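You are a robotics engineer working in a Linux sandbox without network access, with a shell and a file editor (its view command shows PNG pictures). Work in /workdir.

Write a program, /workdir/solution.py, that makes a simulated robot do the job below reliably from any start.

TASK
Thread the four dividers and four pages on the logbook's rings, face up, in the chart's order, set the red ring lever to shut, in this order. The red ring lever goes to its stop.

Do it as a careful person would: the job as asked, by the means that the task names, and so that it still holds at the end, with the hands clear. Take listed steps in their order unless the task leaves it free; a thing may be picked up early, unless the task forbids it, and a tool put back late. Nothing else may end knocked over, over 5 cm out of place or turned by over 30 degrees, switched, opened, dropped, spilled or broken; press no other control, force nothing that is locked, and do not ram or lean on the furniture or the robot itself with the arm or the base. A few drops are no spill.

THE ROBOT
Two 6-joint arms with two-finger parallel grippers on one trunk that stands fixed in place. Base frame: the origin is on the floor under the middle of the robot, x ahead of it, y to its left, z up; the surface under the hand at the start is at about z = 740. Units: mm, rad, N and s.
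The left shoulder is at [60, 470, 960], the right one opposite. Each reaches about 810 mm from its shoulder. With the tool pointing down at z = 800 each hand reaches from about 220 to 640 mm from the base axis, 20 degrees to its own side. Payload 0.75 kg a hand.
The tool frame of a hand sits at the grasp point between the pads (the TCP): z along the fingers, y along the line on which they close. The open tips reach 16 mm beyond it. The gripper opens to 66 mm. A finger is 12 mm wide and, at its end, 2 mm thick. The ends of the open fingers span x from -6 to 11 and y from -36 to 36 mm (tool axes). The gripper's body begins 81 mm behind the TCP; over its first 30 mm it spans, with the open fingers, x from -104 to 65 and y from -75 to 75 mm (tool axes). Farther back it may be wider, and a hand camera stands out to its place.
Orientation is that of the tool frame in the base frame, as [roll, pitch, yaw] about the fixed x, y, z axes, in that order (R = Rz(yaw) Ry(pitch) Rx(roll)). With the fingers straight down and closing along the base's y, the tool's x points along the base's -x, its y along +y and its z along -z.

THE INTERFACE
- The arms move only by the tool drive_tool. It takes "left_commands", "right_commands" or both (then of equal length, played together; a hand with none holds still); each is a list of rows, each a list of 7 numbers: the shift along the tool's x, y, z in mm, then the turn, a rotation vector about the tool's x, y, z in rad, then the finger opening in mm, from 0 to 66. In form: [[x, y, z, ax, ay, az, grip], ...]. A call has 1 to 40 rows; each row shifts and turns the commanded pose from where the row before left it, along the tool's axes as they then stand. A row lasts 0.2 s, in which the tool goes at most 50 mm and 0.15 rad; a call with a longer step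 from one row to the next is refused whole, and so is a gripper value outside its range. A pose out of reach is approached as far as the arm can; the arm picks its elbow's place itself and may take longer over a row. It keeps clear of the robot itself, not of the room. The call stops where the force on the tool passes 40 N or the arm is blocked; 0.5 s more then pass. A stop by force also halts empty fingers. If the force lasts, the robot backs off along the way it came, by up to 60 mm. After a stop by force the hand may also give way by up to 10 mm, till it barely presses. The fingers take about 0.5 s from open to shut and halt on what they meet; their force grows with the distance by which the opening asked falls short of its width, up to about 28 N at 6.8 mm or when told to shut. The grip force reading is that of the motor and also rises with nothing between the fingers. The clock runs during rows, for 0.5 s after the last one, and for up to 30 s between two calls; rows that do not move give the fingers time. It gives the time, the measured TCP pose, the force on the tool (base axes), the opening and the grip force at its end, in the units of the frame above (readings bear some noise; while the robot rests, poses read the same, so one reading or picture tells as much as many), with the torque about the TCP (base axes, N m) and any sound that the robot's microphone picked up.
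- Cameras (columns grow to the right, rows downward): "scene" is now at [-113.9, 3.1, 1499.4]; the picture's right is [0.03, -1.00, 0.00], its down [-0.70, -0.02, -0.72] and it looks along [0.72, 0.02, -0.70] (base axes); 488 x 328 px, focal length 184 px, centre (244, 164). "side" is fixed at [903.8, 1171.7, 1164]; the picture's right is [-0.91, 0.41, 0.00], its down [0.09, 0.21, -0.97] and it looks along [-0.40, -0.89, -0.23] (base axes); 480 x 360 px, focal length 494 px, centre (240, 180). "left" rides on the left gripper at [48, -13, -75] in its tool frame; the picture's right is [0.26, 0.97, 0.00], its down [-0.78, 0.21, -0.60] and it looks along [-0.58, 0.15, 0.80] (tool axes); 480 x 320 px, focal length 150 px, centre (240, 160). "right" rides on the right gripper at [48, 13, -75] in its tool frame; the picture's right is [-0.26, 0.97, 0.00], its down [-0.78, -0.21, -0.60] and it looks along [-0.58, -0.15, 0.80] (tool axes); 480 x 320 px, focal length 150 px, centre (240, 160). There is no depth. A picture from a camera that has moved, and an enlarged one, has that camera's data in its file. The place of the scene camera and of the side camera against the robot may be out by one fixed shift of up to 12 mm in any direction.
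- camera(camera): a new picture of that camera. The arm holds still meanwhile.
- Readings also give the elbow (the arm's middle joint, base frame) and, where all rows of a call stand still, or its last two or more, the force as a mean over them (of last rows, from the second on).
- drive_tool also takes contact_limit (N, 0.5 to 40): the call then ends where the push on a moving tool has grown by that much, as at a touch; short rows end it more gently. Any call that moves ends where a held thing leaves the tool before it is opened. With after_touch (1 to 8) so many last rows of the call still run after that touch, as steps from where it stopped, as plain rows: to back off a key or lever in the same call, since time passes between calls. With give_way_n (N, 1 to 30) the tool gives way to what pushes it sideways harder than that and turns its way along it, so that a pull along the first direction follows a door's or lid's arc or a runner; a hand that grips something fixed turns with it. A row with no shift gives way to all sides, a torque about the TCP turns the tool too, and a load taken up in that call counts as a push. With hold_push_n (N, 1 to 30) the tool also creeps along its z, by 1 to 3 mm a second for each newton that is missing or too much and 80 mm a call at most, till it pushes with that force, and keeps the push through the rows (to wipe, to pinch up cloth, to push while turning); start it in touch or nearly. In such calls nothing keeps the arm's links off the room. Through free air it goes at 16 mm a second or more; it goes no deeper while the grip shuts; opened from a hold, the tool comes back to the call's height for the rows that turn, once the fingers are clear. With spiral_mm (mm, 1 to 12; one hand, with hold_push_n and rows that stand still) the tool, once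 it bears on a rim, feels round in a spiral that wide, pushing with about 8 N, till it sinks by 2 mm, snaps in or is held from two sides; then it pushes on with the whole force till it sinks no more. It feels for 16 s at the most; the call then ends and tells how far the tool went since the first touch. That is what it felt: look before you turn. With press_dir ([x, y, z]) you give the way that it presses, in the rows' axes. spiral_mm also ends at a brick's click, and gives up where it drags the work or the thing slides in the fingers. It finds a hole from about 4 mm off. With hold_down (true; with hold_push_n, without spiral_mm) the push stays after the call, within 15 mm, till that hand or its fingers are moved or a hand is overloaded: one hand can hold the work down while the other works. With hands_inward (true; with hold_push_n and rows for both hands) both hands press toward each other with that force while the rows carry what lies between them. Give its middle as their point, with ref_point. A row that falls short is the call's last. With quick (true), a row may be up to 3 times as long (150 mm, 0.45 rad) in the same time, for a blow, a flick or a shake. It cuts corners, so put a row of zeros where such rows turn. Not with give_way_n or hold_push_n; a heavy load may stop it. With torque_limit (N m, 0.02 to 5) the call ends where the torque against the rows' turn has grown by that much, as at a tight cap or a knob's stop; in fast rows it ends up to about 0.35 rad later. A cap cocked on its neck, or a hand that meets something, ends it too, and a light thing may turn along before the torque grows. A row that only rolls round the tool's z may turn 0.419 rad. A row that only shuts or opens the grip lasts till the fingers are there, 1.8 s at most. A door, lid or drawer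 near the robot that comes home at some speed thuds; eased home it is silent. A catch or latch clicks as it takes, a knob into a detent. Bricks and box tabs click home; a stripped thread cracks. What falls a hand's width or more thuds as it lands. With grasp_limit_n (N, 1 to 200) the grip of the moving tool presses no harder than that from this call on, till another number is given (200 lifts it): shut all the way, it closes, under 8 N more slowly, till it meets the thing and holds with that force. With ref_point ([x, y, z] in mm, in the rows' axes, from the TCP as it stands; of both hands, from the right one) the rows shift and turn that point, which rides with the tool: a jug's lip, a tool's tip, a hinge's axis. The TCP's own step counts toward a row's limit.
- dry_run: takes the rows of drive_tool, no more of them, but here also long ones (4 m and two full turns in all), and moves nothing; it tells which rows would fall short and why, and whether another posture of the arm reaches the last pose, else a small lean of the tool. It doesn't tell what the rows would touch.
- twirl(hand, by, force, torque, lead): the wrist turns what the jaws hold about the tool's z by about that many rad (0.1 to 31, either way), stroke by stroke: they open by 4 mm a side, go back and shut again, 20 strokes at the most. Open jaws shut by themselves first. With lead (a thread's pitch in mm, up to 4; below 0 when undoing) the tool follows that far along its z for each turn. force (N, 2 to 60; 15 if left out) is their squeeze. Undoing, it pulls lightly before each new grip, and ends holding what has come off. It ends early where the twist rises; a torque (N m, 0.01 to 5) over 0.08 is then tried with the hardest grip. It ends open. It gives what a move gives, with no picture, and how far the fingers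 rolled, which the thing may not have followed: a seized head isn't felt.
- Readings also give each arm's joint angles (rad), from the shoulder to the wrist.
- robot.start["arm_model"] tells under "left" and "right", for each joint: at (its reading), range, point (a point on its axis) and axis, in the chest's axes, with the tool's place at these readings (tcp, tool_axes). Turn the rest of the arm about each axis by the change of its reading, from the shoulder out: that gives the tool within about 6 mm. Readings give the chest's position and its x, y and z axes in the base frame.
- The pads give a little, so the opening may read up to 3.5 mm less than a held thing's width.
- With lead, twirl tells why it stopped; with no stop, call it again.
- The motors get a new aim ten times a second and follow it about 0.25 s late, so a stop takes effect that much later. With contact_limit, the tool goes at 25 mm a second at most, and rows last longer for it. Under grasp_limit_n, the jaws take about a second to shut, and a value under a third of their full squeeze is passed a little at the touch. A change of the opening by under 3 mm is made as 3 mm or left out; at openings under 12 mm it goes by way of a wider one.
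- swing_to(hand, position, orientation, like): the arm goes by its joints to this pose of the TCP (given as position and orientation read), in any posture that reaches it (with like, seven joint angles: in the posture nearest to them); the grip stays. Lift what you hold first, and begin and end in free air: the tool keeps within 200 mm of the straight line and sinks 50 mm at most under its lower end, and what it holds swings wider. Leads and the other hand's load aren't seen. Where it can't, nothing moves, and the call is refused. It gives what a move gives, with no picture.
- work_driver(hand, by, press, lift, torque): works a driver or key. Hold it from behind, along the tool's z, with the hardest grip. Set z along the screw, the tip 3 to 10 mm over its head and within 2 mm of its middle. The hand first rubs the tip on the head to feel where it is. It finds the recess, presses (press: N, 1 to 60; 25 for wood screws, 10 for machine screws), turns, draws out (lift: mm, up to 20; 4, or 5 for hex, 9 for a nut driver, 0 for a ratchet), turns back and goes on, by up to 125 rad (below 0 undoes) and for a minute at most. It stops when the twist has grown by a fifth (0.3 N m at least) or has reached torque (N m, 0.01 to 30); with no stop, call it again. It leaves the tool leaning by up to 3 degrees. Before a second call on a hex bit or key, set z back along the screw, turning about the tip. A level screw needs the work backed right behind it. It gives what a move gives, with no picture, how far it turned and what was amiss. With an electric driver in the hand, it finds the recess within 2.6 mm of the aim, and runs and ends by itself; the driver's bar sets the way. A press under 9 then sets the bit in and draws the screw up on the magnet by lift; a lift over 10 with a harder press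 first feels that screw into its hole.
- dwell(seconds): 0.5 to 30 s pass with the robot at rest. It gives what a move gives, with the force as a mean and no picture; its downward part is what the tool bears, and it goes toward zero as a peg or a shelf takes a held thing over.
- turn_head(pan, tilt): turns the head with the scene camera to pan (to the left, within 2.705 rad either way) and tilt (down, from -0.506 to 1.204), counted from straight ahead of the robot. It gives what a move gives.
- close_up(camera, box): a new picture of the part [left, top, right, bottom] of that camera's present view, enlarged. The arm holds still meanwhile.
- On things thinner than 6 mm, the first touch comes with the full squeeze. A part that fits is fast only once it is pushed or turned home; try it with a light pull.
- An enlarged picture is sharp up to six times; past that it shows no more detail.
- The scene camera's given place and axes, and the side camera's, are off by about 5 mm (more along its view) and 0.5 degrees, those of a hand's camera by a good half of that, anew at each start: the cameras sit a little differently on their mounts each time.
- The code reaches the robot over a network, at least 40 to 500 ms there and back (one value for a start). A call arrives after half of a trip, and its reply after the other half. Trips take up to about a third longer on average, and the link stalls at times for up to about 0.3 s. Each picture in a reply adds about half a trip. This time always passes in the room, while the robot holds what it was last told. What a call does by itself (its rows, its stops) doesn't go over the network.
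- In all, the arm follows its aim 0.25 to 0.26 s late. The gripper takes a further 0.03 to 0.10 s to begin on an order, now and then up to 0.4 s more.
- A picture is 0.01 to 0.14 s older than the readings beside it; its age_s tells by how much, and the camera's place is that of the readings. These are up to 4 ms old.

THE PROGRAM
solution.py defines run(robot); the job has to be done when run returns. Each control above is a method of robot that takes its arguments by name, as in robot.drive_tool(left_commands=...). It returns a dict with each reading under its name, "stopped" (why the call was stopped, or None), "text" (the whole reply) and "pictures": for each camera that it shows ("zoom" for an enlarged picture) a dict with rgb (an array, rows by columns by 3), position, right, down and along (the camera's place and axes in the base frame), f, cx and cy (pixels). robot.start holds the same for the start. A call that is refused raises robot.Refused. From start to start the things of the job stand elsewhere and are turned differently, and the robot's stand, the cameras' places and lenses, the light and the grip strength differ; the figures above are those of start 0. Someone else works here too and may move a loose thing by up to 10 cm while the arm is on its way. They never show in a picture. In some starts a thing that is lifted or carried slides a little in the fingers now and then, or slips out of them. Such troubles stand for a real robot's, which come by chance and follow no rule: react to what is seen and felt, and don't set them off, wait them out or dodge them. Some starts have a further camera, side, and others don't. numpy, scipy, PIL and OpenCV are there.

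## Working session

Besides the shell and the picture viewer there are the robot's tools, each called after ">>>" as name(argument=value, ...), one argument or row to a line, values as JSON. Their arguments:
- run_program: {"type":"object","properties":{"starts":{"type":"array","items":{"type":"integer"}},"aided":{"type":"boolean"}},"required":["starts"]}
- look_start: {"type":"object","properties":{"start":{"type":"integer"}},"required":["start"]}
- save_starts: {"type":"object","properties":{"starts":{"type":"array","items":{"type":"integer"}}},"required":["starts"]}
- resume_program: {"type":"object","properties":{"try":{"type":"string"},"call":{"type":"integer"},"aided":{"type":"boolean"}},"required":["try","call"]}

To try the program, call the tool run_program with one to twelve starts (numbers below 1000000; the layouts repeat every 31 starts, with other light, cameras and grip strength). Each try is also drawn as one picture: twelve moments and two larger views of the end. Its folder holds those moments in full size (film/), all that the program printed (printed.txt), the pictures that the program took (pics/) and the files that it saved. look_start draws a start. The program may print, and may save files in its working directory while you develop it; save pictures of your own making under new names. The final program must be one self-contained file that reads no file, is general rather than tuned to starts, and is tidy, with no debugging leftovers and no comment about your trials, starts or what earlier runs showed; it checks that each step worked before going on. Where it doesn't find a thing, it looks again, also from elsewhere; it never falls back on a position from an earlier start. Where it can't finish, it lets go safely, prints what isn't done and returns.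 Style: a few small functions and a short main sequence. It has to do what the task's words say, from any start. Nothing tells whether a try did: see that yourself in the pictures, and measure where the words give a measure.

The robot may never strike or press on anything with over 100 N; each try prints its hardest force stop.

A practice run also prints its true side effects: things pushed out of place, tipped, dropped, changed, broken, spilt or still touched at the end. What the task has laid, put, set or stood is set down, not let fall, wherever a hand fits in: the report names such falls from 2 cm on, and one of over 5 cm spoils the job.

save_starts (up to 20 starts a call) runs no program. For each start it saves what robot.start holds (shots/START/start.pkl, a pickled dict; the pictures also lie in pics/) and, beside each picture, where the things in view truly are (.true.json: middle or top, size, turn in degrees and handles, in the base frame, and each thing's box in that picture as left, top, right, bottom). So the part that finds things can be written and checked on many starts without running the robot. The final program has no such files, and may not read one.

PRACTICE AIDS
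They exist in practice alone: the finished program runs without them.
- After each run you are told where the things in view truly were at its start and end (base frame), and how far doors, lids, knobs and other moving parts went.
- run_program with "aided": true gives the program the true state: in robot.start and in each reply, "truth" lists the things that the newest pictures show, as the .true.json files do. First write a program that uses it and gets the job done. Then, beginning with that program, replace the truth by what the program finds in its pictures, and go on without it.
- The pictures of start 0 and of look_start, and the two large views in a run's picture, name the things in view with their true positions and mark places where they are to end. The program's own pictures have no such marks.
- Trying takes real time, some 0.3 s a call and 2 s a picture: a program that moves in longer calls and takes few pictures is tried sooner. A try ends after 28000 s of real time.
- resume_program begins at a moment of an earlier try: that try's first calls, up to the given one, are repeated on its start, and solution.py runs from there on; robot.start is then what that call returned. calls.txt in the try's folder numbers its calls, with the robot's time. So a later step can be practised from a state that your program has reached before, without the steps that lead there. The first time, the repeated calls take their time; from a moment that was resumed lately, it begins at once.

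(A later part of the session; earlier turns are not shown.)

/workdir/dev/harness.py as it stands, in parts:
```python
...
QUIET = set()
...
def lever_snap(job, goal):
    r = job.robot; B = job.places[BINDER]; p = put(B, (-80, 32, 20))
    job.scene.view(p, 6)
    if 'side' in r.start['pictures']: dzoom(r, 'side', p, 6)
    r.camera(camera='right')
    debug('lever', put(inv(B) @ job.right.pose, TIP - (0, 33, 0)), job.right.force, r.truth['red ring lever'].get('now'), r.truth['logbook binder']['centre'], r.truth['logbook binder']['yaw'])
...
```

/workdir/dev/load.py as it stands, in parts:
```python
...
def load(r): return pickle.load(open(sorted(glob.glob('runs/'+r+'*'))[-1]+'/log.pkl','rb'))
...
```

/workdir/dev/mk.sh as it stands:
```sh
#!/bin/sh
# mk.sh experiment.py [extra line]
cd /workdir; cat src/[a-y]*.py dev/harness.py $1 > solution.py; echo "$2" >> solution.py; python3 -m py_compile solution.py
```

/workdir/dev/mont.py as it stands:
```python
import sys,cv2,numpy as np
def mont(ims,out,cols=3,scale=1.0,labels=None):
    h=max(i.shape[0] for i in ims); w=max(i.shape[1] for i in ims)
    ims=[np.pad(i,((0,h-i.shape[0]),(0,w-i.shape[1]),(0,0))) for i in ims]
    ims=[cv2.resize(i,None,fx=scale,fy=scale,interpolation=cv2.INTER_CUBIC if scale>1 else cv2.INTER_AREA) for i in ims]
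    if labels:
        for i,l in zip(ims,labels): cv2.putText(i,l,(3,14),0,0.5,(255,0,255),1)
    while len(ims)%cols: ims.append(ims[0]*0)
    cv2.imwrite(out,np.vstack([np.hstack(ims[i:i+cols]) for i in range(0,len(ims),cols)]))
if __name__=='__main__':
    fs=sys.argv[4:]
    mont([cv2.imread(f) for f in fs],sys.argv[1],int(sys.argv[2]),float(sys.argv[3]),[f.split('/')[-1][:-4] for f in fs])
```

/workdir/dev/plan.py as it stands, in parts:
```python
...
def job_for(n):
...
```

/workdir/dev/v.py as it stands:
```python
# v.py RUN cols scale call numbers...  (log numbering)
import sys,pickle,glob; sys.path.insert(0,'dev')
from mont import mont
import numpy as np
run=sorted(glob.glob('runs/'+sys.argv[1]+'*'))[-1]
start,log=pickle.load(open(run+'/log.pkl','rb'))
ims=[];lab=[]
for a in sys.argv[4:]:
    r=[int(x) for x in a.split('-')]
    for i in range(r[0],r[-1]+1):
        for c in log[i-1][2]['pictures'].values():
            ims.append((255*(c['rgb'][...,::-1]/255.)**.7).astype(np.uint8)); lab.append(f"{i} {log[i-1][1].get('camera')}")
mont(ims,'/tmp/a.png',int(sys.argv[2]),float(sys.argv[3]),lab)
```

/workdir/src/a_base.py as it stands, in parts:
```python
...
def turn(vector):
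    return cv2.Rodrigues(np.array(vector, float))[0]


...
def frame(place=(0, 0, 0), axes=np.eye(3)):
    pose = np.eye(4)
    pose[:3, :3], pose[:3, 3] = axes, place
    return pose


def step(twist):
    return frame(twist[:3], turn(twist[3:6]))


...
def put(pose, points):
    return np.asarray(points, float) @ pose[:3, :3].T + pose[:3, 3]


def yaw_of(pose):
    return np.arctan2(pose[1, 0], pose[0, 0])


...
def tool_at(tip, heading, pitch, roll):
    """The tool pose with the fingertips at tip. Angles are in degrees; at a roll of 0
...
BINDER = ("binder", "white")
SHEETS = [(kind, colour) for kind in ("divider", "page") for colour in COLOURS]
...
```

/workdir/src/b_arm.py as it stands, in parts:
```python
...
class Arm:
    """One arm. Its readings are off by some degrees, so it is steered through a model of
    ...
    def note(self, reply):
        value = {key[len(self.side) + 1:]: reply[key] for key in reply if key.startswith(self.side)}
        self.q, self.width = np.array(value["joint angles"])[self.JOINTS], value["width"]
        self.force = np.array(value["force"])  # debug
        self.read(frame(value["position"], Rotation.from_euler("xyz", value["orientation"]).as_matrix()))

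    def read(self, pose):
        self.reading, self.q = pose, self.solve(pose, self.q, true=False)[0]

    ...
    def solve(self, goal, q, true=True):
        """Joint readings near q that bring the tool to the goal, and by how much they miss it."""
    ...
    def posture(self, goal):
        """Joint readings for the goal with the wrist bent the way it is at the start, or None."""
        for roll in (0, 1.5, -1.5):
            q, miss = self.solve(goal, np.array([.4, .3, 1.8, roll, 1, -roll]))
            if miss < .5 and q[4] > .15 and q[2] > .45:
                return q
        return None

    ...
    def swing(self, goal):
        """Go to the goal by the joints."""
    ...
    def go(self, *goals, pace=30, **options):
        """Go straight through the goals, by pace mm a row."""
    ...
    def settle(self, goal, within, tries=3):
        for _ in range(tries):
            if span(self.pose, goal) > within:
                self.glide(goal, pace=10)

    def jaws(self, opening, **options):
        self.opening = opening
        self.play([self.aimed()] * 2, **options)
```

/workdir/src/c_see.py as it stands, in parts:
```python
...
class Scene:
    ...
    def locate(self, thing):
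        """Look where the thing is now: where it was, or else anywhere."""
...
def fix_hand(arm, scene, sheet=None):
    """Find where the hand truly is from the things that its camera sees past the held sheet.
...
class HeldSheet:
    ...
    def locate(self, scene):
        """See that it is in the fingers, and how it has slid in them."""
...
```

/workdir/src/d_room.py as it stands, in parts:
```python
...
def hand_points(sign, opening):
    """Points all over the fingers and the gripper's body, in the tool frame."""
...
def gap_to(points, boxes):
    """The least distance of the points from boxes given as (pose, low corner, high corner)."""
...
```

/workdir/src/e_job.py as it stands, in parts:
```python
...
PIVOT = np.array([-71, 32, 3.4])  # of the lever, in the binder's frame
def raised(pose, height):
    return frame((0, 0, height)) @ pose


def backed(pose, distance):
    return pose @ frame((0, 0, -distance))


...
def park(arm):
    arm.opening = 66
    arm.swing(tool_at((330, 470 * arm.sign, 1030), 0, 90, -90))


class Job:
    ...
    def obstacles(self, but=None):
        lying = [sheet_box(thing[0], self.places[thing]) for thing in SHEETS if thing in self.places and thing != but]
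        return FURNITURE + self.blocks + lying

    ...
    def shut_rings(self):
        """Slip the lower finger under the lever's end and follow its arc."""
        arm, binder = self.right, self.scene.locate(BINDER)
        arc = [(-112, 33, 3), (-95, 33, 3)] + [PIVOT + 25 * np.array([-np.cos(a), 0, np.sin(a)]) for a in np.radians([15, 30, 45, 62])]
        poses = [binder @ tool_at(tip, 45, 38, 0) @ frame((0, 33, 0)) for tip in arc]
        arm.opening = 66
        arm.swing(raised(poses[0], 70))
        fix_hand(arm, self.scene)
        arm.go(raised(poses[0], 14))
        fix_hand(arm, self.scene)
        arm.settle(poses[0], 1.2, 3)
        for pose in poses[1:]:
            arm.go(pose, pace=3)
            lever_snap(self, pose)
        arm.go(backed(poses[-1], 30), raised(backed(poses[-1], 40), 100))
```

```bash
cd /workdir && cat dev/load.py dev/tr.py dev/plan.py; ls runs | tail -12; python3 - <<'E'
import pickle, numpy as np
np.set_printoptions(precision=3, suppress=True, linewidth=200)
st, L = pickle.load(open('runs/023_start5/log.pkl','rb'))
for i in range(66, 82):
    n,k,r = L[i]
    print(i+1, n, len(k.get('right_commands',[])), r.get('right_position'), r.get('right_joint angles'), r.get('right_force'))
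print(L[74][2]['text'])
E
```

```text
import sys,pickle,glob; sys.path.insert(0,'dev')
for f in sorted(glob.glob('src/[a-y]*.py')): exec(compile(open(f).read(),f,'exec'))
exec(open('dev/harness.py').read())
from mont import mont
def load(r): return pickle.load(open(sorted(glob.glob('runs/'+r+'*'))[-1]+'/log.pkl','rb'))
def pic(log,i): return View(list(log[i-1][2]['pictures'].values())[0])
def unpack(t):
    v=View.__new__(View); v.rgb,v.pose,v.f,v.centre=t; v.size=np.array(v.rgb.shape[1::-1]); v.free=np.ones(v.rgb.shape[:2],np.float32); return v
def debug(*a,show=None): print(*a)
# tr.py RUN a b name : tool tips and the sheet's truth per drive call
exec(open('/workdir/dev/load.py').read())
run=sorted(glob.glob('runs/'+sys.argv[1]+'*'))[-1]; s,log=load(sys.argv[1]); tr=pickle.load(open(run+'/track.pkl','rb'))
for i,side,pose,op,*_ in tr:
    if int(sys.argv[2])<=i<=int(sys.argv[3]):
        r=log[i-1][2]; T=[t for t in r.get('truth',[]) if sys.argv[4] in t['name']]
        print(i,side[0],put(pose,TIP),int(op),r[side+'_width'],r[side+'_gripper_force'],np.round(r[side+'_force']).astype(int),*[str(np.array(t['own_corners']).astype(int).tolist()).replace(' ','') if 'own_corners' in t else (t['centre'],t.get('yaw'),t.get('tilt')) for t in T])
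exec(open('dev/load.py').read())
import json
def job_for(n):
    class R: start=pickle.load(open(f'shots/{n}/start.pkl','rb'))
    T={}
    for f in glob.glob(f'shots/{n}/pics/*.true.json'):
        d=json.load(open(f)); d=d if isinstance(d,list) else d.get('things',d)
        T.update({t['name']:t for t in d})
    j=Job.__new__(Job); j.left,j.right=Arm(R,'left'),Arm(R,'right'); j.places=true_places(T); j.pile=0
    j.blocks=[b for c in COLOURS for b in rack_boxes(j.places['page',c])]
    return j,T
ORDER=[(k,c) for c in ('blue','green','yellow','red') for k in ('divider','page')]
018_start3
018_start4
019_start0
019_start2
019_start3
020_start0
021_start0
022_start0
023_start0
023_start10
023_start2
023_start5
67 close_up 0 None None None
68 close_up 0 None None None
69 close_up 0 None None None
70 drive_tool 20 [281.0, -333.4, 858.6] [0.374, -0.248, 0.0, 2.913, 2.436, 0.37, -1.162] [0.5, 0.0, 0.9]
71 camera 0 None None None
72 drive_tool 2 [277.2, -332.3, 820.4] [0.398, 0.024, 0.0, 2.937, 2.758, 0.606, -1.503] [0.4, 1.0, 3.5]
73 camera 0 None None None
74 drive_tool 12 [277.2, -328.5, 802.3] [0.426, 0.155, 0.0, 2.92, 2.829, 0.693, -1.566] [-2.3, 0.2, -4.5]
75 drive_tool 8 [281.9, -328.6, 803.0] [0.431, 0.168, 0.0, 2.915, 2.862, 0.712, -1.592] [0.3, -1.5, -5.9]
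76 drive_tool 3 [288.2, -318.8, 794.8] [0.456, 0.237, 0.0, 2.876, 2.876, 0.747, -1.587] [-2.6, -0.5, 3.5]
77 drive_tool 9 [292.2, -318.2, 786.9] [0.457, 0.29, 0.0, 2.859, 2.899, 0.775, -1.614] [-1.3, -0.4, -6.4]
78 drive_tool 8 [298.6, -316.4, 789.5] [0.461, 0.286, 0.0, 2.847, 2.915, 0.777, -1.618] [2.4, 1.5, -7.7]
79 drive_tool 8 [298.1, -316.1, 788.3] [0.459, 0.29, 0.0, 2.843, 2.908, 0.77, -1.616] [1.0, 0.8, -6.4]
80 drive_tool 2 [296.7, -316.2, 787.9] [0.459, 0.284, 0.0, 2.845, 2.897, 0.759, -1.614] [0.8, 1.3, -6.4]
81 drive_tool 13 [338.5, -280.2, 1031.3] [0.501, -0.513, 0.0, 2.365, 0.344, 0.508, 1.114] [1.6, 1.0, -2.8]
82 drive_tool 9 [360.3, -65.3, 1047.0] [0.735, 0.143, 0.0, 1.623, 0.684, 0.901, 1.99] [-4.2, -3.9, -1.9]
time: 114.3
left_position: [331.7, 475.3, 1043.4]
left_orientation: [-3.103, -0.061, 3.131]
left_force: [2.0, -0.2, -0.2]
left_ft_torque: [0.0, -0.05, 0.03]
left_width: 65.9
left_gripper_force: 0.1
left_joint angles: [-0.045, -0.244, 0.0, 1.892, 0.035, 1.559, -0.058]
left_elbow: [45.1, 468.9, 1266.2]
right_position: [281.9, -328.6, 803.0]
right_orientation: [2.372, 0.029, 2.294]
right_force: [0.3, -1.5, -5.9]
right_ft_torque: [0.09, -0.07, -0.02]
right_width: 25.9
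right_gripper_force: 0.0
right_joint angles: [0.431, 0.168, 0.0, 2.915, 2.862, 0.712, -1.592]
right_elbow: [159.0, -424.9, 1246.0]
right joints allow a turn about the tool's z of: [0.0, -1.396]
chest position: [-0.1, -0.1, 959.9]
chest axes: [[1.0, 0.0, 0.0], [0.0, 1.0, 0.0], [0.0, 0.0, 1.0]]
head pan, tilt: [0.0, 0.869]
```

```bash
cd /workdir && python3 - <<'E'
exec(open('dev/load.py').read())
np.set_printoptions(precision=3, suppress=True, linewidth=200)
st, L = load('023_start5')
print(st['arm_model']['right']['range'])
class R: start=st
a=Arm(R,'right')
aim=a.reading
for i,(n,k,r) in enumerate(L[:82]):
    if n=='drive_tool' and 'right_commands' in k:
        for row in k['right_commands']: aim=aim@step(row)
        a.note(r)
        if i>=66:
            q,miss=a.solve(aim,a.q,true=False)
            print(i+1,q,round(miss,2),'got',a.q, (a.q-q))
            print([l for l in r['text'].split('\n') if not l.startswith(('left','right_','chest','head','time'))])
print(open('runs/023_start5/dbg.txt').read()[-1200:])
E
```

```text
[[-3.05433, 3.05433], [-1.81514, 1.22173], [0.0, 0.0], [0.03491, 3.10669], [-3.05433, 3.05433], [-1.8326, 2.19911], [-3.05433, 3.05433]]
70 [ 0.384 -0.233  2.923  2.481  0.356 -1.205] 0.01 got [ 0.373 -0.25   2.915  2.438  0.37  -1.164] [-0.011 -0.017 -0.008 -0.043  0.014  0.042]
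["right joints allow a turn about the tool's z of: [1.047, -1.92]"]
72 [ 0.407  0.246  2.945  2.863  0.805 -1.629] 0.0 got [ 0.4    0.025  2.937  2.76   0.606 -1.503] [-0.007 -0.22  -0.008 -0.103 -0.199  0.126]
["right hand out of reach, approached as far as the arm can: row 2 (row 2: the arm would meet the robot's body; short by 25.0 mm and 0.0 rad)", "right joints allow a turn about the tool's z of: [0.0, -1.571]"]
74 [ 0.426  0.349  2.911  2.894  0.877 -1.657] 0.0 got [ 0.425  0.156  2.92   2.827  0.693 -1.565] [-0.001 -0.193  0.009 -0.067 -0.183  0.092]
["right joints allow a turn about the tool's z of: [0.0, -1.396]"]
75 [ 0.427  0.359  2.908  2.908  0.894 -1.669] 0.0 got [ 0.428  0.167  2.915  2.857  0.713 -1.588] [ 0.001 -0.192  0.007 -0.051 -0.182  0.08 ]
["right joints allow a turn about the tool's z of: [0.0, -1.396]"]
76 [ 0.455  0.433  2.857  2.924  0.908 -1.653] 0.0 got [ 0.455  0.236  2.877  2.876  0.745 -1.586] [ 0.001 -0.198  0.02  -0.047 -0.163  0.068]
["right joints allow a turn about the tool's z of: [0.349, -1.396]"]
77 [ 0.459  0.456  2.842  2.944  0.926 -1.674] 0.0 got [ 0.459  0.289  2.859  2.901  0.774 -1.616] [-0.001 -0.168  0.017 -0.044 -0.153  0.058]
["right joints allow a turn about the tool's z of: [1.222, -1.396]"]
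78 [ 0.46   0.456  2.839  2.944  0.926 -1.674] 0.01 got [ 0.46   0.286  2.846  2.912  0.775 -1.617] [ 0.    -0.17   0.008 -0.032 -0.151  0.057]
["right joints allow a turn about the tool's z of: [1.222, -1.396]"]
79 [ 0.46   0.456  2.838  2.944  0.926 -1.674] 0.01 got [ 0.461  0.288  2.843  2.908  0.767 -1.614] [ 0.001 -0.169  0.005 -0.036 -0.159  0.06 ]
["right joints allow a turn about the tool's z of: [1.222, -1.396]"]
80 [ 0.46   0.456  2.838  2.944  0.926 -1.674] 0.0 got [ 0.458  0.284  2.844  2.896  0.757 -1.613] [-0.002 -0.173  0.006 -0.049 -0.17   0.061]
["right joints allow a turn about the tool's z of: [1.222, -1.396]"]
81 [ 0.512 -0.494  2.424  0.395  0.417  1.049] 0.02 got [ 0.5   -0.512  2.363  0.349  0.509  1.108] [-0.013 -0.018 -0.06  -0.046  0.092  0.059]
["right joints allow a turn about the tool's z of: [1.92, -4.189]"]
82 [0.75  0.181 1.672 0.725 0.834 1.934] 0.0 got [0.735 0.144 1.622 0.683 0.901 1.99 ] [-0.015 -0.037 -0.05  -0.043  0.068  0.056]
["right joints allow a turn about the tool's z of: [1.047, -5.061]"]
 -0.   0.   0.  -0. ] 0.9 [ 0.1 -0.6 -0.4  0.2 -0.5 -0.3] [19, 19]
54 holes [-1.5 -1.2  5.6 -1.3 -1.   5.5]
57 sheet [ 0.   0.  -0.   0.  -0.2  0.3] 0.93 | [ 0.1 -0.1  0.1  0.1 -0.  -0.  -0.   0.   0.  -0. ] 0.89 [ 0.1 -0.5 -0.5  0.4 -0.4 -0.9] [16, 18]
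57 holes [-0.5  0.1  6.4 -0.2 -0.1  5.8]
60 sheet [ 0.7  1.1  0.   0.  -0.3  0.3] 0.92 | [-0.   0.1 -0.3 -0.   0.2 -0.1 -0.  -0.   0.  -0. ] 0.91 [ 0.1 -0.8  1.1 -1.2 -0.8  2.1] [23, 24]
60 HOLES [ 0.9 -0.3 -7.1 -0.4  0.6 -5.4]
60 pitch 45
60 lay 14.99999999999995
67 check ('binder', 'white') 1.0 [-0.  -0.2 -0. ]
68 check ('divider', 'blue') 0.91 [-1.9 -0.  -2.6]
69 check ('page', 'blue') 1.0 [ 0.1  0.  -0. ]
69 grip ('page', 'blue') [12.   4.  42.  44.   0.  26.   4.9 15. ]
71 fix right [-2.9 -4.   1.6  0.5  0.  -0. ] 1.1 396 419
73 fix right [-1.  -2.1 -1.   0.2 -0.2 -0.1] 1.4 248 263
73 target 0.92 [-0.3  0.2  0. ]
84 fix right [ 1.4 -3.1  2.3  0.4 -0.3  0. ] 1.3 352 368
85 fix left [-2.  -1.3 -0.3  0.1 -0.   0.1] 0.8 193 218
86 locate [ 2.9  2.  -7.2 11.2  6.3 -9.9] 0.41
94 fix left [-0.3  1.3 -0.1  0.1 -0.1  0. ] 1.0 291 315
95 fix right [ 0.4  0.8 -0.8  0.1  0.2 -0.3] 0.9 320 340
96 locate [-6.7  8.5  6.2 -2.6 -9.7  4.4] 0.33
```

```bash
cd /workdir && cat > dev/e11.py <<'E'
SNAP = False
def extra(r): return [l for l in r['text'].split('\n') if not l.startswith(('left_','right_','chest','head','time'))]
def exp(robot):
    QUIET.add('check')
    j = Job(robot)
    QUIET.clear(); JOB.append(j)
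    a = j.right
    r = robot.dry_run(right_commands=[[0,0,10,0,0,0,66]]); print(r.keys(), r['text'])
    r = robot.dry_run(right_commands=[[0,0,10,0,0,0,66],[200,0,150,0,0,0,66]]); print(r['text'])
    print(a.reading[:3,3], a.aim[:3,3])
    r = robot.swing_to(hand='right', position=a.aim[:3,3].tolist(), orientation=Rotation.from_matrix(a.aim[:3,:3]).as_euler('xyz').tolist(), like=np.insert(a.q,2,0).tolist())
    print(r['right_position'], extra(r))
    j.shut_rings(); park(j.right); lever_snap(j, None)
E
sh dev/mk.sh dev/e11.py
```

```text
(no output)
```

>>> run_program(
  starts=[0,5],
  aided=true,
)

```text
start 0: the program ran to its end; ended at 15 s after 18 calls; force stops 0; side effects: none; picture: runs/024_start0/film.png
truly, at the start (base frame, mm): blue divider middle [500.0, 218.0, 786.0], turned -88.0 degrees; shut down page middle [330.0, -304.0, 762.0], its own corners [[244.0, -254.0, 761.0], [244.0, -362.0, 762.0], [415.0, -362.0, 762.0], [415.0, -254.0, 762.0]], 100% lying open; green divider middle [505.0, -462.0, 786.0], turned -82.0 degrees; cameras page middle [330.0, 386.0, 762.0], its own corners [[245.0, 436.0, 761.0], [245.0, 328.0, 761.0], [416.0, 328.0, 762.0], [416.0, 436.0, 762.0]], 100% lying open; yellow divider middle [518.0, 390.0, 786.0], turned -90.0 degrees; batteries page middle [330.0, -438.0, 762.0], its own corners [[244.0, -388.0, 761.0], [244.0, -496.0, 761.0], [415.0, -496.0, 762.0], [415.0, -388.0, 762.0]], 100% lying open; red divider middle [506.0, -278.0, 786.0], turned -83.0 degrees; start up page middle [330.0, 252.0, 762.0], its own corners [[245.0, 302.0, 761.0], [245.0, 194.0, 761.0], [416.0, 194.0, 762.0], [416.0, 302.0, 762.0]], 100% lying open; logbook binder middle [457.0, -108.0, 756.0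], turned -90.0 degrees; red ring lever middle [371.0, -43.0, 751.0], turned to 45.0 degrees (shut 0.0, open 45.0); logbook ring bow middle [457.0, -31.0, 774.0], turned to 45.0 degrees (shut 0.0, open 45.0); logbook front cover middle [458.0, 98.0, 741.0], turned to -0.0 degrees (shut 90.0, open 0.0); logbook spine middle [458.0, -5.0, 741.0], turned to -0.0 degrees (shut 90.0, open 0.0); filing chart middle [750.0, 4.0, 873.0], turned -98.0 degrees
truly, at the end (base frame, mm): blue divider middle [500.0, 218.0, 786.0], turned -88.0 degrees; shut down page middle [330.0, -304.0, 762.0], its own corners [[244.0, -254.0, 761.0], [244.0, -362.0, 762.0], [415.0, -362.0, 762.0], [415.0, -254.0, 762.0]], 100% lying open; green divider middle [505.0, -462.0, 786.0], turned -82.0 degrees; cameras page middle [330.0, 386.0, 762.0], its own corners [[245.0, 436.0, 761.0], [245.0, 328.0, 761.0], [416.0, 328.0, 762.0], [416.0, 436.0, 762.0]], 100% lying open; yellow divider middle [518.0, 390.0, 786.0], turned -90.0 degrees; batteries page middle [330.0, -438.0, 762.0], its own corners [[244.0, -388.0, 761.0], [244.0, -496.0, 761.0], [415.0, -496.0, 762.0], [415.0, -388.0, 762.0]], 100% lying open; red divider middle [506.0, -278.0, 786.0], turned -83.0 degrees; start up page middle [330.0, 252.0, 762.0], its own corners [[245.0, 302.0, 761.0], [245.0, 194.0, 761.0], [416.0, 194.0, 762.0], [416.0, 302.0, 762.0]], 100% lying open; logbook binder middle [457.0, -108.0, 756.0], turned -90.0 degrees; red ring lever middle [371.0, -43.0, 751.0], turned to 45.0 degrees (shut 0.0, open 45.0); box file middle [755.0, -550.0, 920.0], turned -90.0 degrees
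truly, parts that move: red ring lever turns from 0 (shut) to 45 (open) degrees: 45 at the start, 45 to 45 on the way, 45 at the end; logbook ring bow turns from 0 (shut) to 45 (open) degrees: 45 at the start, 45 to 45 on the way, 45 at the end; logbook front cover turns from 90 (shut) to 0 (open) degrees: -0 at the start, -0 to -0 on the way, -0 at the end; logbook spine turns from 90 (shut) to 0 (open) degrees: -0 at the start, -0 to -0 on the way, -0 at the end
dict_keys(['stopped', 'text', 'every row is in reach', 'truth', 'pictures']) every row is in reach
right hand would fall short: row 2 (row 2: the arm would meet the robot's body; short by 47.0 mm and 0.0 rad; no clear posture reaches the last pose from here)
[ 336.3 -471.4 1042. ] [ 333. -470. 1046.]
[333.6, -470.4, 1041.7] []
18 TROUBLE a pose is out of the right arm's reach shut_rings

start 5: the program ran to its end; ended at 14 s after 18 calls; force stops 0; side effects: none; picture: runs/024_start5/film.png
truly, at the start (base frame, mm): blue divider middle [561.0, 287.0, 786.0], turned -87.0 degrees; shut down page middle [380.0, -254.0, 762.0], its own corners [[294.0, -204.0, 761.0], [294.0, -312.0, 762.0], [465.0, -312.0, 762.0], [465.0, -204.0, 762.0]], 100% lying open; green divider middle [549.0, -389.0, 786.0], turned -91.0 degrees; cameras page middle [380.0, 436.0, 762.0], its own corners [[295.0, 486.0, 761.0], [295.0, 378.0, 761.0], [466.0, 378.0, 762.0], [466.0, 486.0, 762.0]], 100% lying open; yellow divider middle [558.0, 451.0, 786.0], turned -82.0 degrees; batteries page middle [380.0, -388.0, 762.0], its own corners [[294.0, -338.0, 761.0], [294.0, -446.0, 761.0], [465.0, -446.0, 762.0], [465.0, -338.0, 762.0]], 100% lying open; red divider middle [558.0, -235.0, 786.0], turned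 -88.0 degrees; start up page middle [380.0, 302.0, 762.0], its own corners [[295.0, 352.0, 761.0], [295.0, 244.0, 761.0], [466.0, 244.0, 762.0], [466.0, 352.0, 762.0]], 100% lying open; logbook binder middle [450.0, -63.0, 756.0], turned -97.0 degrees; red ring lever middle [371.0, 11.0, 751.0], turned to 45.0 degrees (shut 0.0, open 45.0); logbook ring bow middle [459.0, 14.0, 774.0], turned to 45.0 degrees (shut 0.0, open 45.0); logbook spine middle [462.0, 40.0, 741.0], turned to -0.0 degrees (shut 90.0, open 0.0); logbook front cover middle [475.0, 141.0, 741.0], turned to -0.0 degrees (shut 90.0, open 0.0)
truly, at the end (base frame, mm): blue divider middle [561.0, 287.0, 786.0], turned -87.0 degrees; shut down page middle [380.0, -254.0, 762.0], its own corners [[294.0, -204.0, 761.0], [294.0, -312.0, 762.0], [465.0, -312.0, 762.0], [465.0, -204.0, 762.0]], 100% lying open; green divider middle [549.0, -389.0, 786.0], turned -91.0 degrees; cameras page middle [380.0, 436.0, 762.0], its own corners [[295.0, 486.0, 761.0], [295.0, 378.0, 761.0], [466.0, 378.0, 762.0], [466.0, 486.0, 762.0]], 100% lying open; yellow divider middle [558.0, 451.0, 786.0], turned -82.0 degrees; batteries page middle [380.0, -388.0, 762.0], its own corners [[294.0, -338.0, 761.0], [294.0, -446.0, 761.0], [465.0, -446.0, 762.0], [465.0, -338.0, 762.0]], 100% lying open; red divider middle [558.0, -235.0, 786.0], turned -88.0 degrees; start up page middle [380.0, 302.0, 762.0], its own corners [[295.0, 352.0, 761.0], [295.0, 244.0, 761.0], [466.0, 244.0, 762.0], [466.0, 352.0, 762.0]], 100% lying open; logbook binder middle [450.0, -63.0, 756.0], turned -97.0 degrees; red ring lever middle [371.0, 11.0, 751.0], turned to 45.0 degrees (shut 0.0, open 45.0)
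truly, parts that move: red ring lever turns from 0 (shut) to 45 (open) degrees: 45 at the start, 45 to 45 on the way, 45 at the end; logbook ring bow turns from 0 (shut) to 45 (open) degrees: 45 at the start, 45 to 45 on the way, 45 at the end; logbook spine turns from 90 (shut) to 0 (open) degrees: -0 at the start, -0 to -0 on the way, -0 at the end; logbook front cover turns from 90 (shut) to 0 (open) degrees: -0 at the start, -0 to -0 on the way, -0 at the end
dict_keys(['stopped', 'text', 'every row is in reach', 'truth', 'pictures']) every row is in reach
right hand would fall short: row 2 (row 2: the arm would meet the robot's body; short by 45.0 mm and 0.0 rad; no clear posture reaches the last pose from here)
[ 336.2 -466.9 1043.2] [ 333. -470. 1046.]
[334.9, -469.1, 1042.3] []
18 TROUBLE a pose is out of the right arm's reach shut_rings
```

```bash
cd /workdir && cat runs/024_start0/dbg.txt runs/024_start5/dbg.txt
```

```text
14 survey [  0.6  -4.8 -11.6   0.2  -0.1   0.1] 0.9686440677966102
18 check ('binder', 'white') 0.98 [ 0. -0. -0.]
14 survey [ 1.1 -3.  -9.6  0.2 -0.1  0.1] 0.9669491525423729
18 check ('binder', 'white') 1.0 [-0.  0.  0.]
```

```bash
cd /workdir && cat > dev/p_lever.py <<'E'
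exec(open('dev/plan.py').read())
for n in (0,1,3,5,10,13,20,29):
    j,T=job_for(n); B=j.places[BINDER]
    for th in SHEETS: j.places.pop(th)
    print(n, B[:2,3], round(np.degrees(yaw_of(B))))
    for arm in (j.right,j.left):
        pts=hand_points(arm.sign,66)[1]
        out=[]
        for heading in (0,20,40,60,80):
            s=''
            for pitch in (30,38,46,54,62):
                roll=0 if arm is j.right else 180
                poses=[B@tool_at(tip,-heading*arm.sign,pitch,roll)@frame((0,-33*arm.sign,0)) for tip in ((-112,33,3),(-80,33,25))]
                poses.append(raised(poses[0],70))
                ok=all(arm.posture(p) is not None for p in poses); g=min(gap_to(put(p,pts),j.obstacles()) for p in poses)
                s+=('Y' if g>8 else 'c') if ok else '.'
            out.append(f'{heading}:{s}')
        print('  ',arm.side,*out)
E
python3 dev/p_lever.py; python3 dev/v.py 024_start5 1 1.6 18
```

```text
0 [457. -76.] 0
   right 0:..... 20:....Y 40:...YY 60:YY..Y 80:YYYYY
   left 0:....Y 20:...YY 40:...YY 60:...YY 80:YYYYY
1 [461.9 -41.2] -7
   right 0:..... 20:....Y 40:...YY 60:...YY 80:YYYYY
   left 0:....Y 20:...YY 40:...YY 60:YYYYY 80:YYYYY
3 [508.9 -32. ] 2
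   right 0:....Y 20:...YY 40:...YY 60:YY.YY 80:YYYYY
   left 0:....Y 20:...YY 40:...YY 60:Y..YY 80:YYYYY
5 [453.9 -31.2] -7
   right 0:..... 20:....Y 40:...YY 60:...YY 80:YYYYY
   left 0:....Y 20:....Y 40:...YY 60:YYYYY 80:YYYYY
10 [ 418.6 -150. ] -1
   right 0:..... 20:..... 40:....Y 60:YYY.. 80:YYYYY
   left 0:..... 20:...YY 40:..YYY 60:..YYY 80:YYYYY
13 [ 484.4 -103. ] 1
   right 0:..... 20:....Y 40:....Y 60:YYY.Y 80:YYYYY
   left 0:..... 20:...YY 40:..YYY 60:...YY 80:YYYYY
20 [ 441.2 -152.1] -4
   right 0:..... 20:..... 40:....Y 60:YY..Y 80:YYYYY
   left 0:..... 20:..YY. 40:..YYY 60:..YYY 80:YYYYY
29 [ 427.7 -148. ] -3
   right 0:..... 20:..... 40:....Y 60:..... 80:YYYYY
   left 0:..... 20:...YY 40:..YYY 60:..YYY 80:YYYYY
```

View /tmp/a.png

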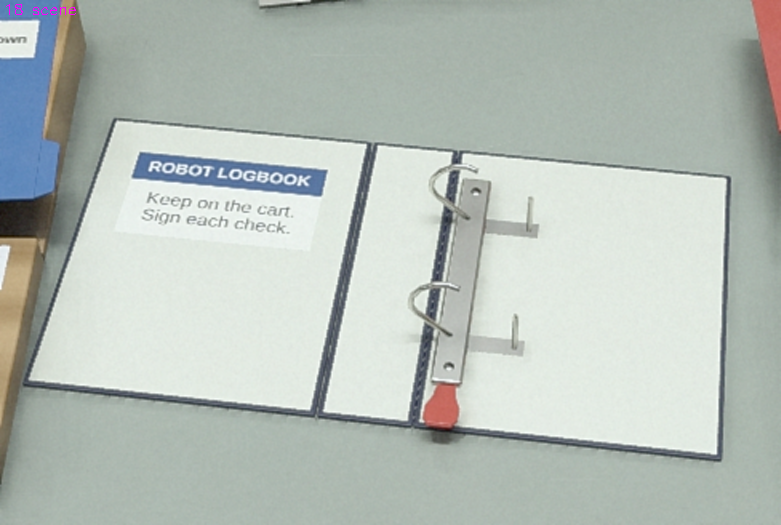

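```bash
cd /workdir && python3 - <<'E'
s=open('src/e_job.py').read()
a=s.index("        arc = [(-112, 33, 3)"); b=s.index("        arm.opening = 66\n        arm.swing(raised(poses[0], 70))")
s=s[:a]+'''        arc = [(-103, 14, 4), (-98, 35, 2)] + [PIVOT + (-26 * np.cos(a), 3, 26 * np.sin(a)) for a in np.radians([15, 28, 40, 50, 58])]
        poses = [binder @ tool_at(tip, 95, 34, 0) @ frame((0, 33, 0)) for tip in arc]
'''+s[b:]
open('src/e_job.py','w').write(s)
E
cat > dev/e11.py <<'E'
SNAP = False
def exp(robot):
    QUIET.add('check')
    j = Job(robot)
    QUIET.clear(); JOB.append(j)
    j.shut_rings(); park(j.right); lever_snap(j, None)
E
sh dev/mk.sh dev/e11.py
```

```text
(no output)
```

>>> run_program(
  starts=[0],
  aided=true,
)

```text
start 0: the program ran to its end; ended at 46 s after 50 calls; force stops 0; side effects: none; picture: runs/025_start0/film.png
truly, at the start (base frame, mm): blue divider middle [500.0, 218.0, 786.0], turned -88.0 degrees; shut down page middle [330.0, -304.0, 762.0], its own corners [[244.0, -254.0, 761.0], [244.0, -362.0, 762.0], [415.0, -362.0, 762.0], [415.0, -254.0, 762.0]], 100% lying open; green divider middle [505.0, -462.0, 786.0], turned -82.0 degrees; cameras page middle [330.0, 386.0, 762.0], its own corners [[245.0, 436.0, 761.0], [245.0, 328.0, 761.0], [416.0, 328.0, 762.0], [416.0, 436.0, 762.0]], 100% lying open; yellow divider middle [518.0, 390.0, 786.0], turned -90.0 degrees; batteries page middle [330.0, -438.0, 762.0], its own corners [[244.0, -388.0, 761.0], [244.0, -496.0, 761.0], [415.0, -496.0, 762.0], [415.0, -388.0, 762.0]], 100% lying open; red divider middle [506.0, -278.0, 786.0], turned -83.0 degrees; start up page middle [330.0, 252.0, 762.0], its own corners [[245.0, 302.0,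 761.0], [245.0, 194.0, 761.0], [416.0, 194.0, 762.0], [416.0, 302.0, 762.0]], 100% lying open; logbook binder middle [457.0, -108.0, 756.0], turned -90.0 degrees; red ring lever middle [371.0, -43.0, 751.0], turned to 45.0 degrees (shut 0.0, open 45.0); logbook ring bow middle [457.0, -31.0, 774.0], turned to 45.0 degrees (shut 0.0, open 45.0); logbook front cover middle [458.0, 98.0, 741.0], turned to -0.0 degrees (shut 90.0, open 0.0); logbook spine middle [458.0, -5.0, 741.0], turned to -0.0 degrees (shut 90.0, open 0.0); filing chart middle [750.0, 4.0, 873.0], turned -98.0 degrees
truly, at the end (base frame, mm): blue divider middle [500.0, 218.0, 786.0], turned -88.0 degrees; shut down page middle [330.0, -304.0, 762.0], its own corners [[244.0, -254.0, 761.0], [244.0, -362.0, 762.0], [415.0, -362.0, 762.0], [415.0, -254.0, 762.0]], 100% lying open; green divider middle [505.0, -462.0, 786.0], turned -82.0 degrees; cameras page middle [330.0, 386.0, 762.0], its own corners [[245.0, 436.0, 761.0], [245.0, 328.0, 761.0], [416.0, 328.0, 762.0], [416.0, 436.0, 762.0]], 100% lying open; yellow divider middle [518.0, 390.0, 786.0], turned -90.0 degrees; batteries page middle [330.0, -438.0, 762.0], its own corners [[244.0, -388.0, 761.0], [244.0, -496.0, 761.0], [415.0, -496.0, 762.0], [415.0, -388.0, 762.0]], 100% lying open; red divider middle [506.0, -278.0, 786.0], turned -83.0 degrees; start up page middle [330.0, 252.0, 762.0], its own corners [[245.0, 302.0, 761.0], [245.0, 194.0, 761.0], [416.0, 194.0, 762.0], [416.0, 302.0, 762.0]], 100% lying open; logbook binder middle [459.0, -104.0, 756.0], turned -91.0 degrees; red ring lever middle [374.0, -38.0, 751.0], turned to 45.0 degrees (shut 0.0, open 45.0); box file middle [755.0, -550.0, 920.0], turned -90.0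 degrees
truly, parts that move: red ring lever turns from 0 (shut) to 45 (open) degrees: 45 at the start, 45 to 45 on the way, 45 at the end; logbook ring bow turns from 0 (shut) to 45 (open) degrees: 45 at the start, 45 to 45 on the way, 45 at the end; logbook front cover turns from 90 (shut) to 0 (open) degrees: -0 at the start, -0 to -0 on the way, -0 at the end; logbook spine turns from 90 (shut) to 0 (open) degrees: -0 at the start, -0.1 to -0 on the way, -0 at the end
```

```bash
cd /workdir && cat runs/025_start0/dbg.txt
```

```text
14 survey [  0.6  -4.9 -11.6   0.2  -0.1   0.1] 0.9677966101694915
15 check ('binder', 'white') 0.98 [ 0. -0. -0.]
17 fix right [-0.9 -3.7  1.9  1.4  0.8  2.8] 1.6 545 554
19 fix right [-0.2 -0.2 -0.2  0.   0.1  0. ] 0.4 495 518
25 lever [-97.5  33.4   5.4] [-3.9 -3.4  2.3] 45.0 [457.0, -105.0, 756.0] -91.0
29 lever [-99.8  31.7   3.5] [-2.4 -1.7  0.1] 45.0 [457.0, -105.0, 756.0] -91.0
33 lever [-100.3   31.1    3.4] [-0.4 -1.2 -2.2] 45.0 [457.0, -105.0, 756.0] -91.0
37 lever [-96.4  29.8   5. ] [-1.4 -0.1 -2.5] 45.0 [457.0, -105.0, 756.0] -91.0
41 lever [-95.   29.5   6.1] [-1.1 -0.4 -3.1] 45.0 [457.0, -105.0, 756.0] -91.0
45 lever [-92.9  28.6   7.5] [-0.5  0.3 -4.4] 45.0 [458.0, -105.0, 756.0] -91.0
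50 lever [-129.3 -422.1  285.9] [4.2 0.4 1.2] 45.0 [459.0, -104.0, 756.0] -91.0
```

```bash
cd /workdir && python3 dev/v.py 025_start0 3 .8 23 24 25 43 44 45
```

```text
(no output)
```

View /tmp/a.png

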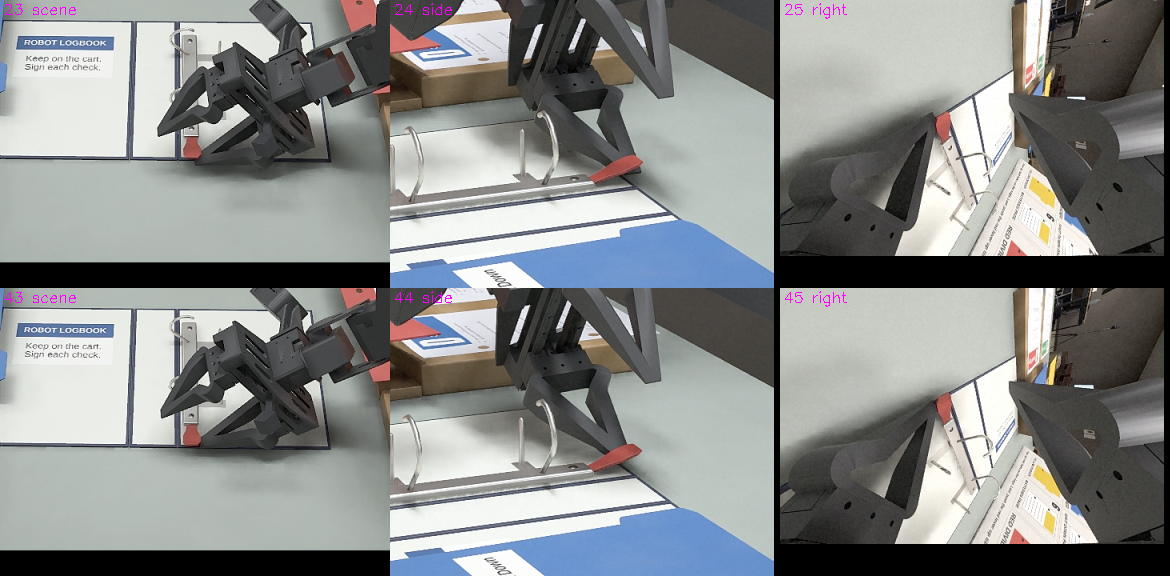

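```bash
cd /workdir && cat > dev/e11.py <<'E'
SNAP = False
def exp(robot):
    QUIET.add('check')
    j = Job(robot)
    QUIET.clear(); JOB.append(j)
    arm, binder = j.right, j.scene.locate(BINDER)
    if binder[1, 3] < -60:
        arc = [(-103, 14, 4), (-98, 30, 1.5)] + [PIVOT + (-26 * np.cos(a), -2, 26 * np.sin(a)) for a in np.radians([10, 22, 34, 46, 58])]
        poses = [binder @ tool_at(tip, 95, 34, 0) @ frame((0, 33, 0)) for tip in arc]
        arm.opening = 66; pinch = False
    else:
        first = tool_at((-91, 32, 5), 0, 68, -90)
        poses = [binder @ frame(PIVOT, turn([0, a, 0])) @ frame(-PIVOT) @ first for a in np.radians([0, 0, 12, 24, 36, 48])]
        arm.opening = 40; pinch = True
    arm.swing(raised(poses[0], 70))
    fix_hand(arm, j.scene)
    arm.go(raised(poses[0], 20))
    fix_hand(arm, j.scene)
    arm.settle(poses[0], 1.2, 3)
    if pinch: arm.jaws(0)
    for pose in poses[1:]:
        arm.settle(pose, 1.5, 2)
        lever_snap(j, pose)
    arm.jaws(40 if pinch else 66)
    arm.go(backed(poses[-1], 30), raised(backed(poses[-1], 40), 100))
    park(j.right); lever_snap(j, None)
E
sh dev/mk.sh dev/e11.py; for i in 0 1 2 3 4 5 6 7; do ls shots/$i/pics | grep -c side.png; done | xargs
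```

```text
1 1 1 1 1 1 1 1
```

>>> run_program(
  starts=[0,3],
  aided=true,
)

```text
start 0: the program ran to its end; ended at 58 s after 57 calls; force stops 0; side effects: none; picture: runs/026_start0/film.png
truly, at the start (base frame, mm): blue divider middle [500.0, 218.0, 786.0], turned -88.0 degrees; shut down page middle [330.0, -304.0, 762.0], its own corners [[244.0, -254.0, 761.0], [244.0, -362.0, 762.0], [415.0, -362.0, 762.0], [415.0, -254.0, 762.0]], 100% lying open; green divider middle [505.0, -462.0, 786.0], turned -82.0 degrees; cameras page middle [330.0, 386.0, 762.0], its own corners [[245.0, 436.0, 761.0], [245.0, 328.0, 761.0], [416.0, 328.0, 762.0], [416.0, 436.0, 762.0]], 100% lying open; yellow divider middle [518.0, 390.0, 786.0], turned -90.0 degrees; batteries page middle [330.0, -438.0, 762.0], its own corners [[244.0, -388.0, 761.0], [244.0, -496.0, 761.0], [415.0, -496.0, 762.0], [415.0, -388.0, 762.0]], 100% lying open; red divider middle [506.0, -278.0, 786.0], turned -83.0 degrees; start up page middle [330.0, 252.0, 762.0], its own corners [[245.0, 302.0, 761.0], [245.0, 194.0, 761.0], [416.0, 194.0, 762.0], [416.0, 302.0, 762.0]], 100% lying open; logbook binder middle [457.0, -108.0, 756.0], turned -90.0 degrees; red ring lever middle [371.0, -43.0, 751.0], turned to 45.0 degrees (shut 0.0, open 45.0); logbook ring bow middle [457.0, -31.0, 774.0], turned to 45.0 degrees (shut 0.0, open 45.0); logbook front cover middle [458.0, 98.0, 741.0], turned to -0.0 degrees (shut 90.0, open 0.0); logbook spine middle [458.0, -5.0, 741.0], turned to -0.0 degrees (shut 90.0, open 0.0); filing chart middle [750.0, 4.0, 873.0], turned -98.0 degrees
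truly, at the end (base frame, mm): blue divider middle [500.0, 218.0, 786.0], turned -88.0 degrees; shut down page middle [330.0, -304.0, 762.0], its own corners [[244.0, -254.0, 761.0], [244.0, -362.0, 762.0], [415.0, -362.0, 762.0], [415.0, -254.0, 762.0]], 100% lying open; green divider middle [505.0, -462.0, 786.0], turned -82.0 degrees; cameras page middle [330.0, 386.0, 762.0], its own corners [[245.0, 436.0, 761.0], [245.0, 328.0, 761.0], [416.0, 328.0, 762.0], [416.0, 436.0, 762.0]], 100% lying open; yellow divider middle [518.0, 390.0, 786.0], turned -90.0 degrees; batteries page middle [330.0, -438.0, 762.0], its own corners [[244.0, -388.0, 761.0], [244.0, -496.0, 761.0], [415.0, -496.0, 762.0], [415.0, -388.0, 762.0]], 100% lying open; red divider middle [506.0, -278.0, 786.0], turned -83.0 degrees; start up page middle [330.0, 252.0, 762.0], its own corners [[245.0, 302.0, 761.0], [245.0, 194.0, 761.0], [416.0, 194.0, 762.0], [416.0, 302.0, 762.0]], 100% lying open; logbook binder middle [464.0, -103.0, 756.0], turned -91.0 degrees; red ring lever middle [378.0, -38.0, 751.0], turned to 45.0 degrees (shut 0.0, open 45.0); box file middle [755.0, -550.0, 920.0], turned -90.0 degrees
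truly, parts that move: red ring lever turns from 0 (shut) to 45 (open) degrees: 45 at the start, 45 to 45 on the way, 45 at the end; logbook ring bow turns from 0 (shut) to 45 (open) degrees: 45 at the start, 45 to 45 on the way, 45 at the end; logbook front cover turns from 90 (shut) to 0 (open) degrees: -0 at the start, -0 to 0.8 on the way, -0 at the end; logbook spine turns from 90 (shut) to 0 (open) degrees: -0 at the start, -1.1 to -0 on the way, -0 at the end

start 3: the program ran to its end; ended at 48 s after 48 calls; force stops 0; side effects: none; picture: runs/026_start3/film.png
truly, at the start (base frame, mm): blue divider middle [565.0, 286.0, 786.0], turned -91.0 degrees; shut down page middle [380.0, -254.0, 762.0], its own corners [[295.0, -204.0, 761.0], [294.0, -312.0, 762.0], [465.0, -312.0, 762.0], [465.0, -204.0, 762.0]], 100% lying open; green divider middle [558.0, -407.0, 786.0], turned -91.0 degrees; cameras page middle [380.0, 436.0, 762.0], its own corners [[295.0, 486.0, 761.0], [295.0, 378.0, 761.0], [465.0, 378.0, 762.0], [465.0, 486.0, 762.0]], 100% lying open; yellow divider middle [564.0, 455.0, 786.0], turned -87.0 degrees; batteries page middle [380.0, -388.0, 762.0], its own corners [[295.0, -338.0, 761.0], [295.0, -446.0, 761.0], [465.0, -446.0, 762.0], [465.0, -338.0, 762.0]], 100% lying open; red divider middle [569.0, -247.0, 786.0], turned -91.0 degrees; start up page middle [380.0, 302.0, 762.0], its own corners [[295.0, 352.0, 761.0], [295.0, 244.0, 761.0], [465.0, 244.0, 762.0], [465.0, 352.0, 762.0]], 100% lying open; logbook binder middle [510.0, -64.0, 756.0], turned -88.0 degrees; red ring lever middle [420.0, -3.0, 751.0], turned to 45.0 degrees (shut 0.0, open 45.0); logbook ring bow middle [507.0, 13.0,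 774.0], turned to 45.0 degrees (shut 0.0, open 45.0); logbook spine middle [506.0, 39.0, 741.0], turned to -0.0 degrees (shut 90.0, open 0.0); logbook front cover middle [502.0, 141.0, 741.0], turned to -0.0 degrees (shut 90.0, open 0.0)
truly, at the end (base frame, mm): blue divider middle [565.0, 287.0, 786.0], turned -91.0 degrees; shut down page middle [380.0, -254.0, 762.0], its own corners [[295.0, -204.0, 761.0], [294.0, -312.0, 762.0], [465.0, -312.0, 762.0], [465.0, -204.0, 762.0]], 100% lying open; green divider middle [558.0, -407.0, 786.0], turned -91.0 degrees; cameras page middle [380.0, 436.0, 762.0], its own corners [[295.0, 486.0, 761.0], [295.0, 378.0, 761.0], [465.0, 378.0, 762.0], [465.0, 486.0, 762.0]], 100% lying open; yellow divider middle [564.0, 455.0, 786.0], turned -87.0 degrees; batteries page middle [380.0, -388.0, 762.0], its own corners [[295.0, -338.0, 761.0], [295.0, -446.0, 761.0], [465.0, -446.0, 762.0], [465.0, -338.0, 762.0]], 100% lying open; red divider middle [569.0, -247.0, 786.0], turned -91.0 degrees; start up page middle [380.0, 302.0, 762.0], its own corners [[295.0, 352.0, 761.0], [295.0, 244.0, 761.0], [465.0, 244.0, 762.0], [465.0, 352.0, 762.0]], 100% lying open; logbook binder middle [479.0, -82.0, 756.0], turned -82.0 degrees; red ring lever middle [383.0, -32.0, 751.0], turned to 45.0 degrees (shut 0.0, open 45.0); logbook ring bow middle [467.0, -6.0, 774.0], turned to 45.0 degrees (shut 0.0, open 45.0); logbook spine middle [463.0, 19.0, 741.0], turned to -0.0 degrees (shut 90.0, open 0.0); logbook front cover middle [448.0, 121.0, 741.0], turned to -0.0 degrees (shut 90.0, open 0.0); filing chart middle [805.0, -27.0, 873.0], turned -94.0 degrees
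truly, parts that move: red ring lever turns from 0 (shut) to 45 (open) degrees: 45 at the start, 17.7 to 45 on the way, 45 at the end; logbook ring bow turns from 0 (shut) to 45 (open) degrees: 45 at the start, 17.7 to 45 on the way, 45 at the end; logbook spine turns from 90 (shut) to 0 (open) degrees: -0 at the start, -3 to -0 on the way, -0 at the end; logbook front cover turns from 90 (shut) to 0 (open) degrees: -0 at the start, -3 to 1.1 on the way, -0 at the end
48 TROUBLE a way is out of the right arm's reach go
```

```bash
cd /workdir && cat runs/026_start0/dbg.txt runs/026_start3/dbg.txt
```

```text
14 survey [  0.6  -4.8 -11.6   0.2  -0.1   0.1] 0.9686440677966102
15 check ('binder', 'white') 0.98 [ 0. -0. -0.]
17 fix right [-0.8 -3.4  1.9  1.5  0.8  2.8] 1.6 546 554
19 fix right [-0.3 -0.4 -0.1 -0.   0.  -0. ] 0.4 507 529
27 lever [-99.8  30.1   0.6] [-1.4 -0.1  0.7] 45.0 [461.0, -104.0, 756.0] -91.0
32 lever [-96.7  30.5   8.4] [ 0.5  0.5 -0.7] 45.0 [461.0, -104.0, 756.0] -91.0
37 lever [-94.7  28.4  12.2] [-0.7 -0.1 -1.8] 45.0 [463.0, -103.0, 757.0] -91.0
42 lever [-90.   29.8  19.7] [-1.5 -2.2 -0.1] 45.0 [464.0, -103.0, 756.0] -91.0
47 lever [-88.9  29.   21.2] [ 0.4  0.6 -1. ] 45.0 [464.0, -103.0, 756.0] -91.0
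51 lever [-85.3  29.4  25.7] [-0.7 -0.6 -0.4] 45.0 [464.0, -103.0, 756.0] -91.0
57 lever [-130.2 -429.7  286.3] [3.9 0.2 1.4] 45.0 [464.0, -103.0, 756.0] -91.0
14 survey [-0.5 -0.9 -4.2  0.2  0.1 -0.1] 0.9686440677966102
15 check ('binder', 'white') 1.0 [-0.  0.  0.]
17 fix right [ 5.9  2.2 -4.4 -1.8  0.3 -1.8] 1.1 289 317
19 fix right [ 0.6 -0.1 -0.1  0.   0.1 -0. ] 0.5 198 226
27 lever [-90.6  -1.6   4. ] [-2.  -3.5  0.3] 45.0 [509.0, -65.0, 756.0] -88.0
32 lever [-90.   -0.8   6.8] [0.4 1.8 0.6] 37.1 [509.0, -64.0, 756.0] -88.0
37 lever [-85.6   1.   18.8] [-4.1 -5.1 -0.6] 26.9 [512.0, -65.0, 757.0] -88.0
42 lever [-82.    1.7 109.6] [-2.  -2.7 -0.6] 45.0 [513.0, -58.0, 807.0] -87.0
47 lever [-100.5  -22.3  108.7] [-2.7 -4.4 -2.2] 37.4 [493.0, -81.0, 809.0] -84.0
```

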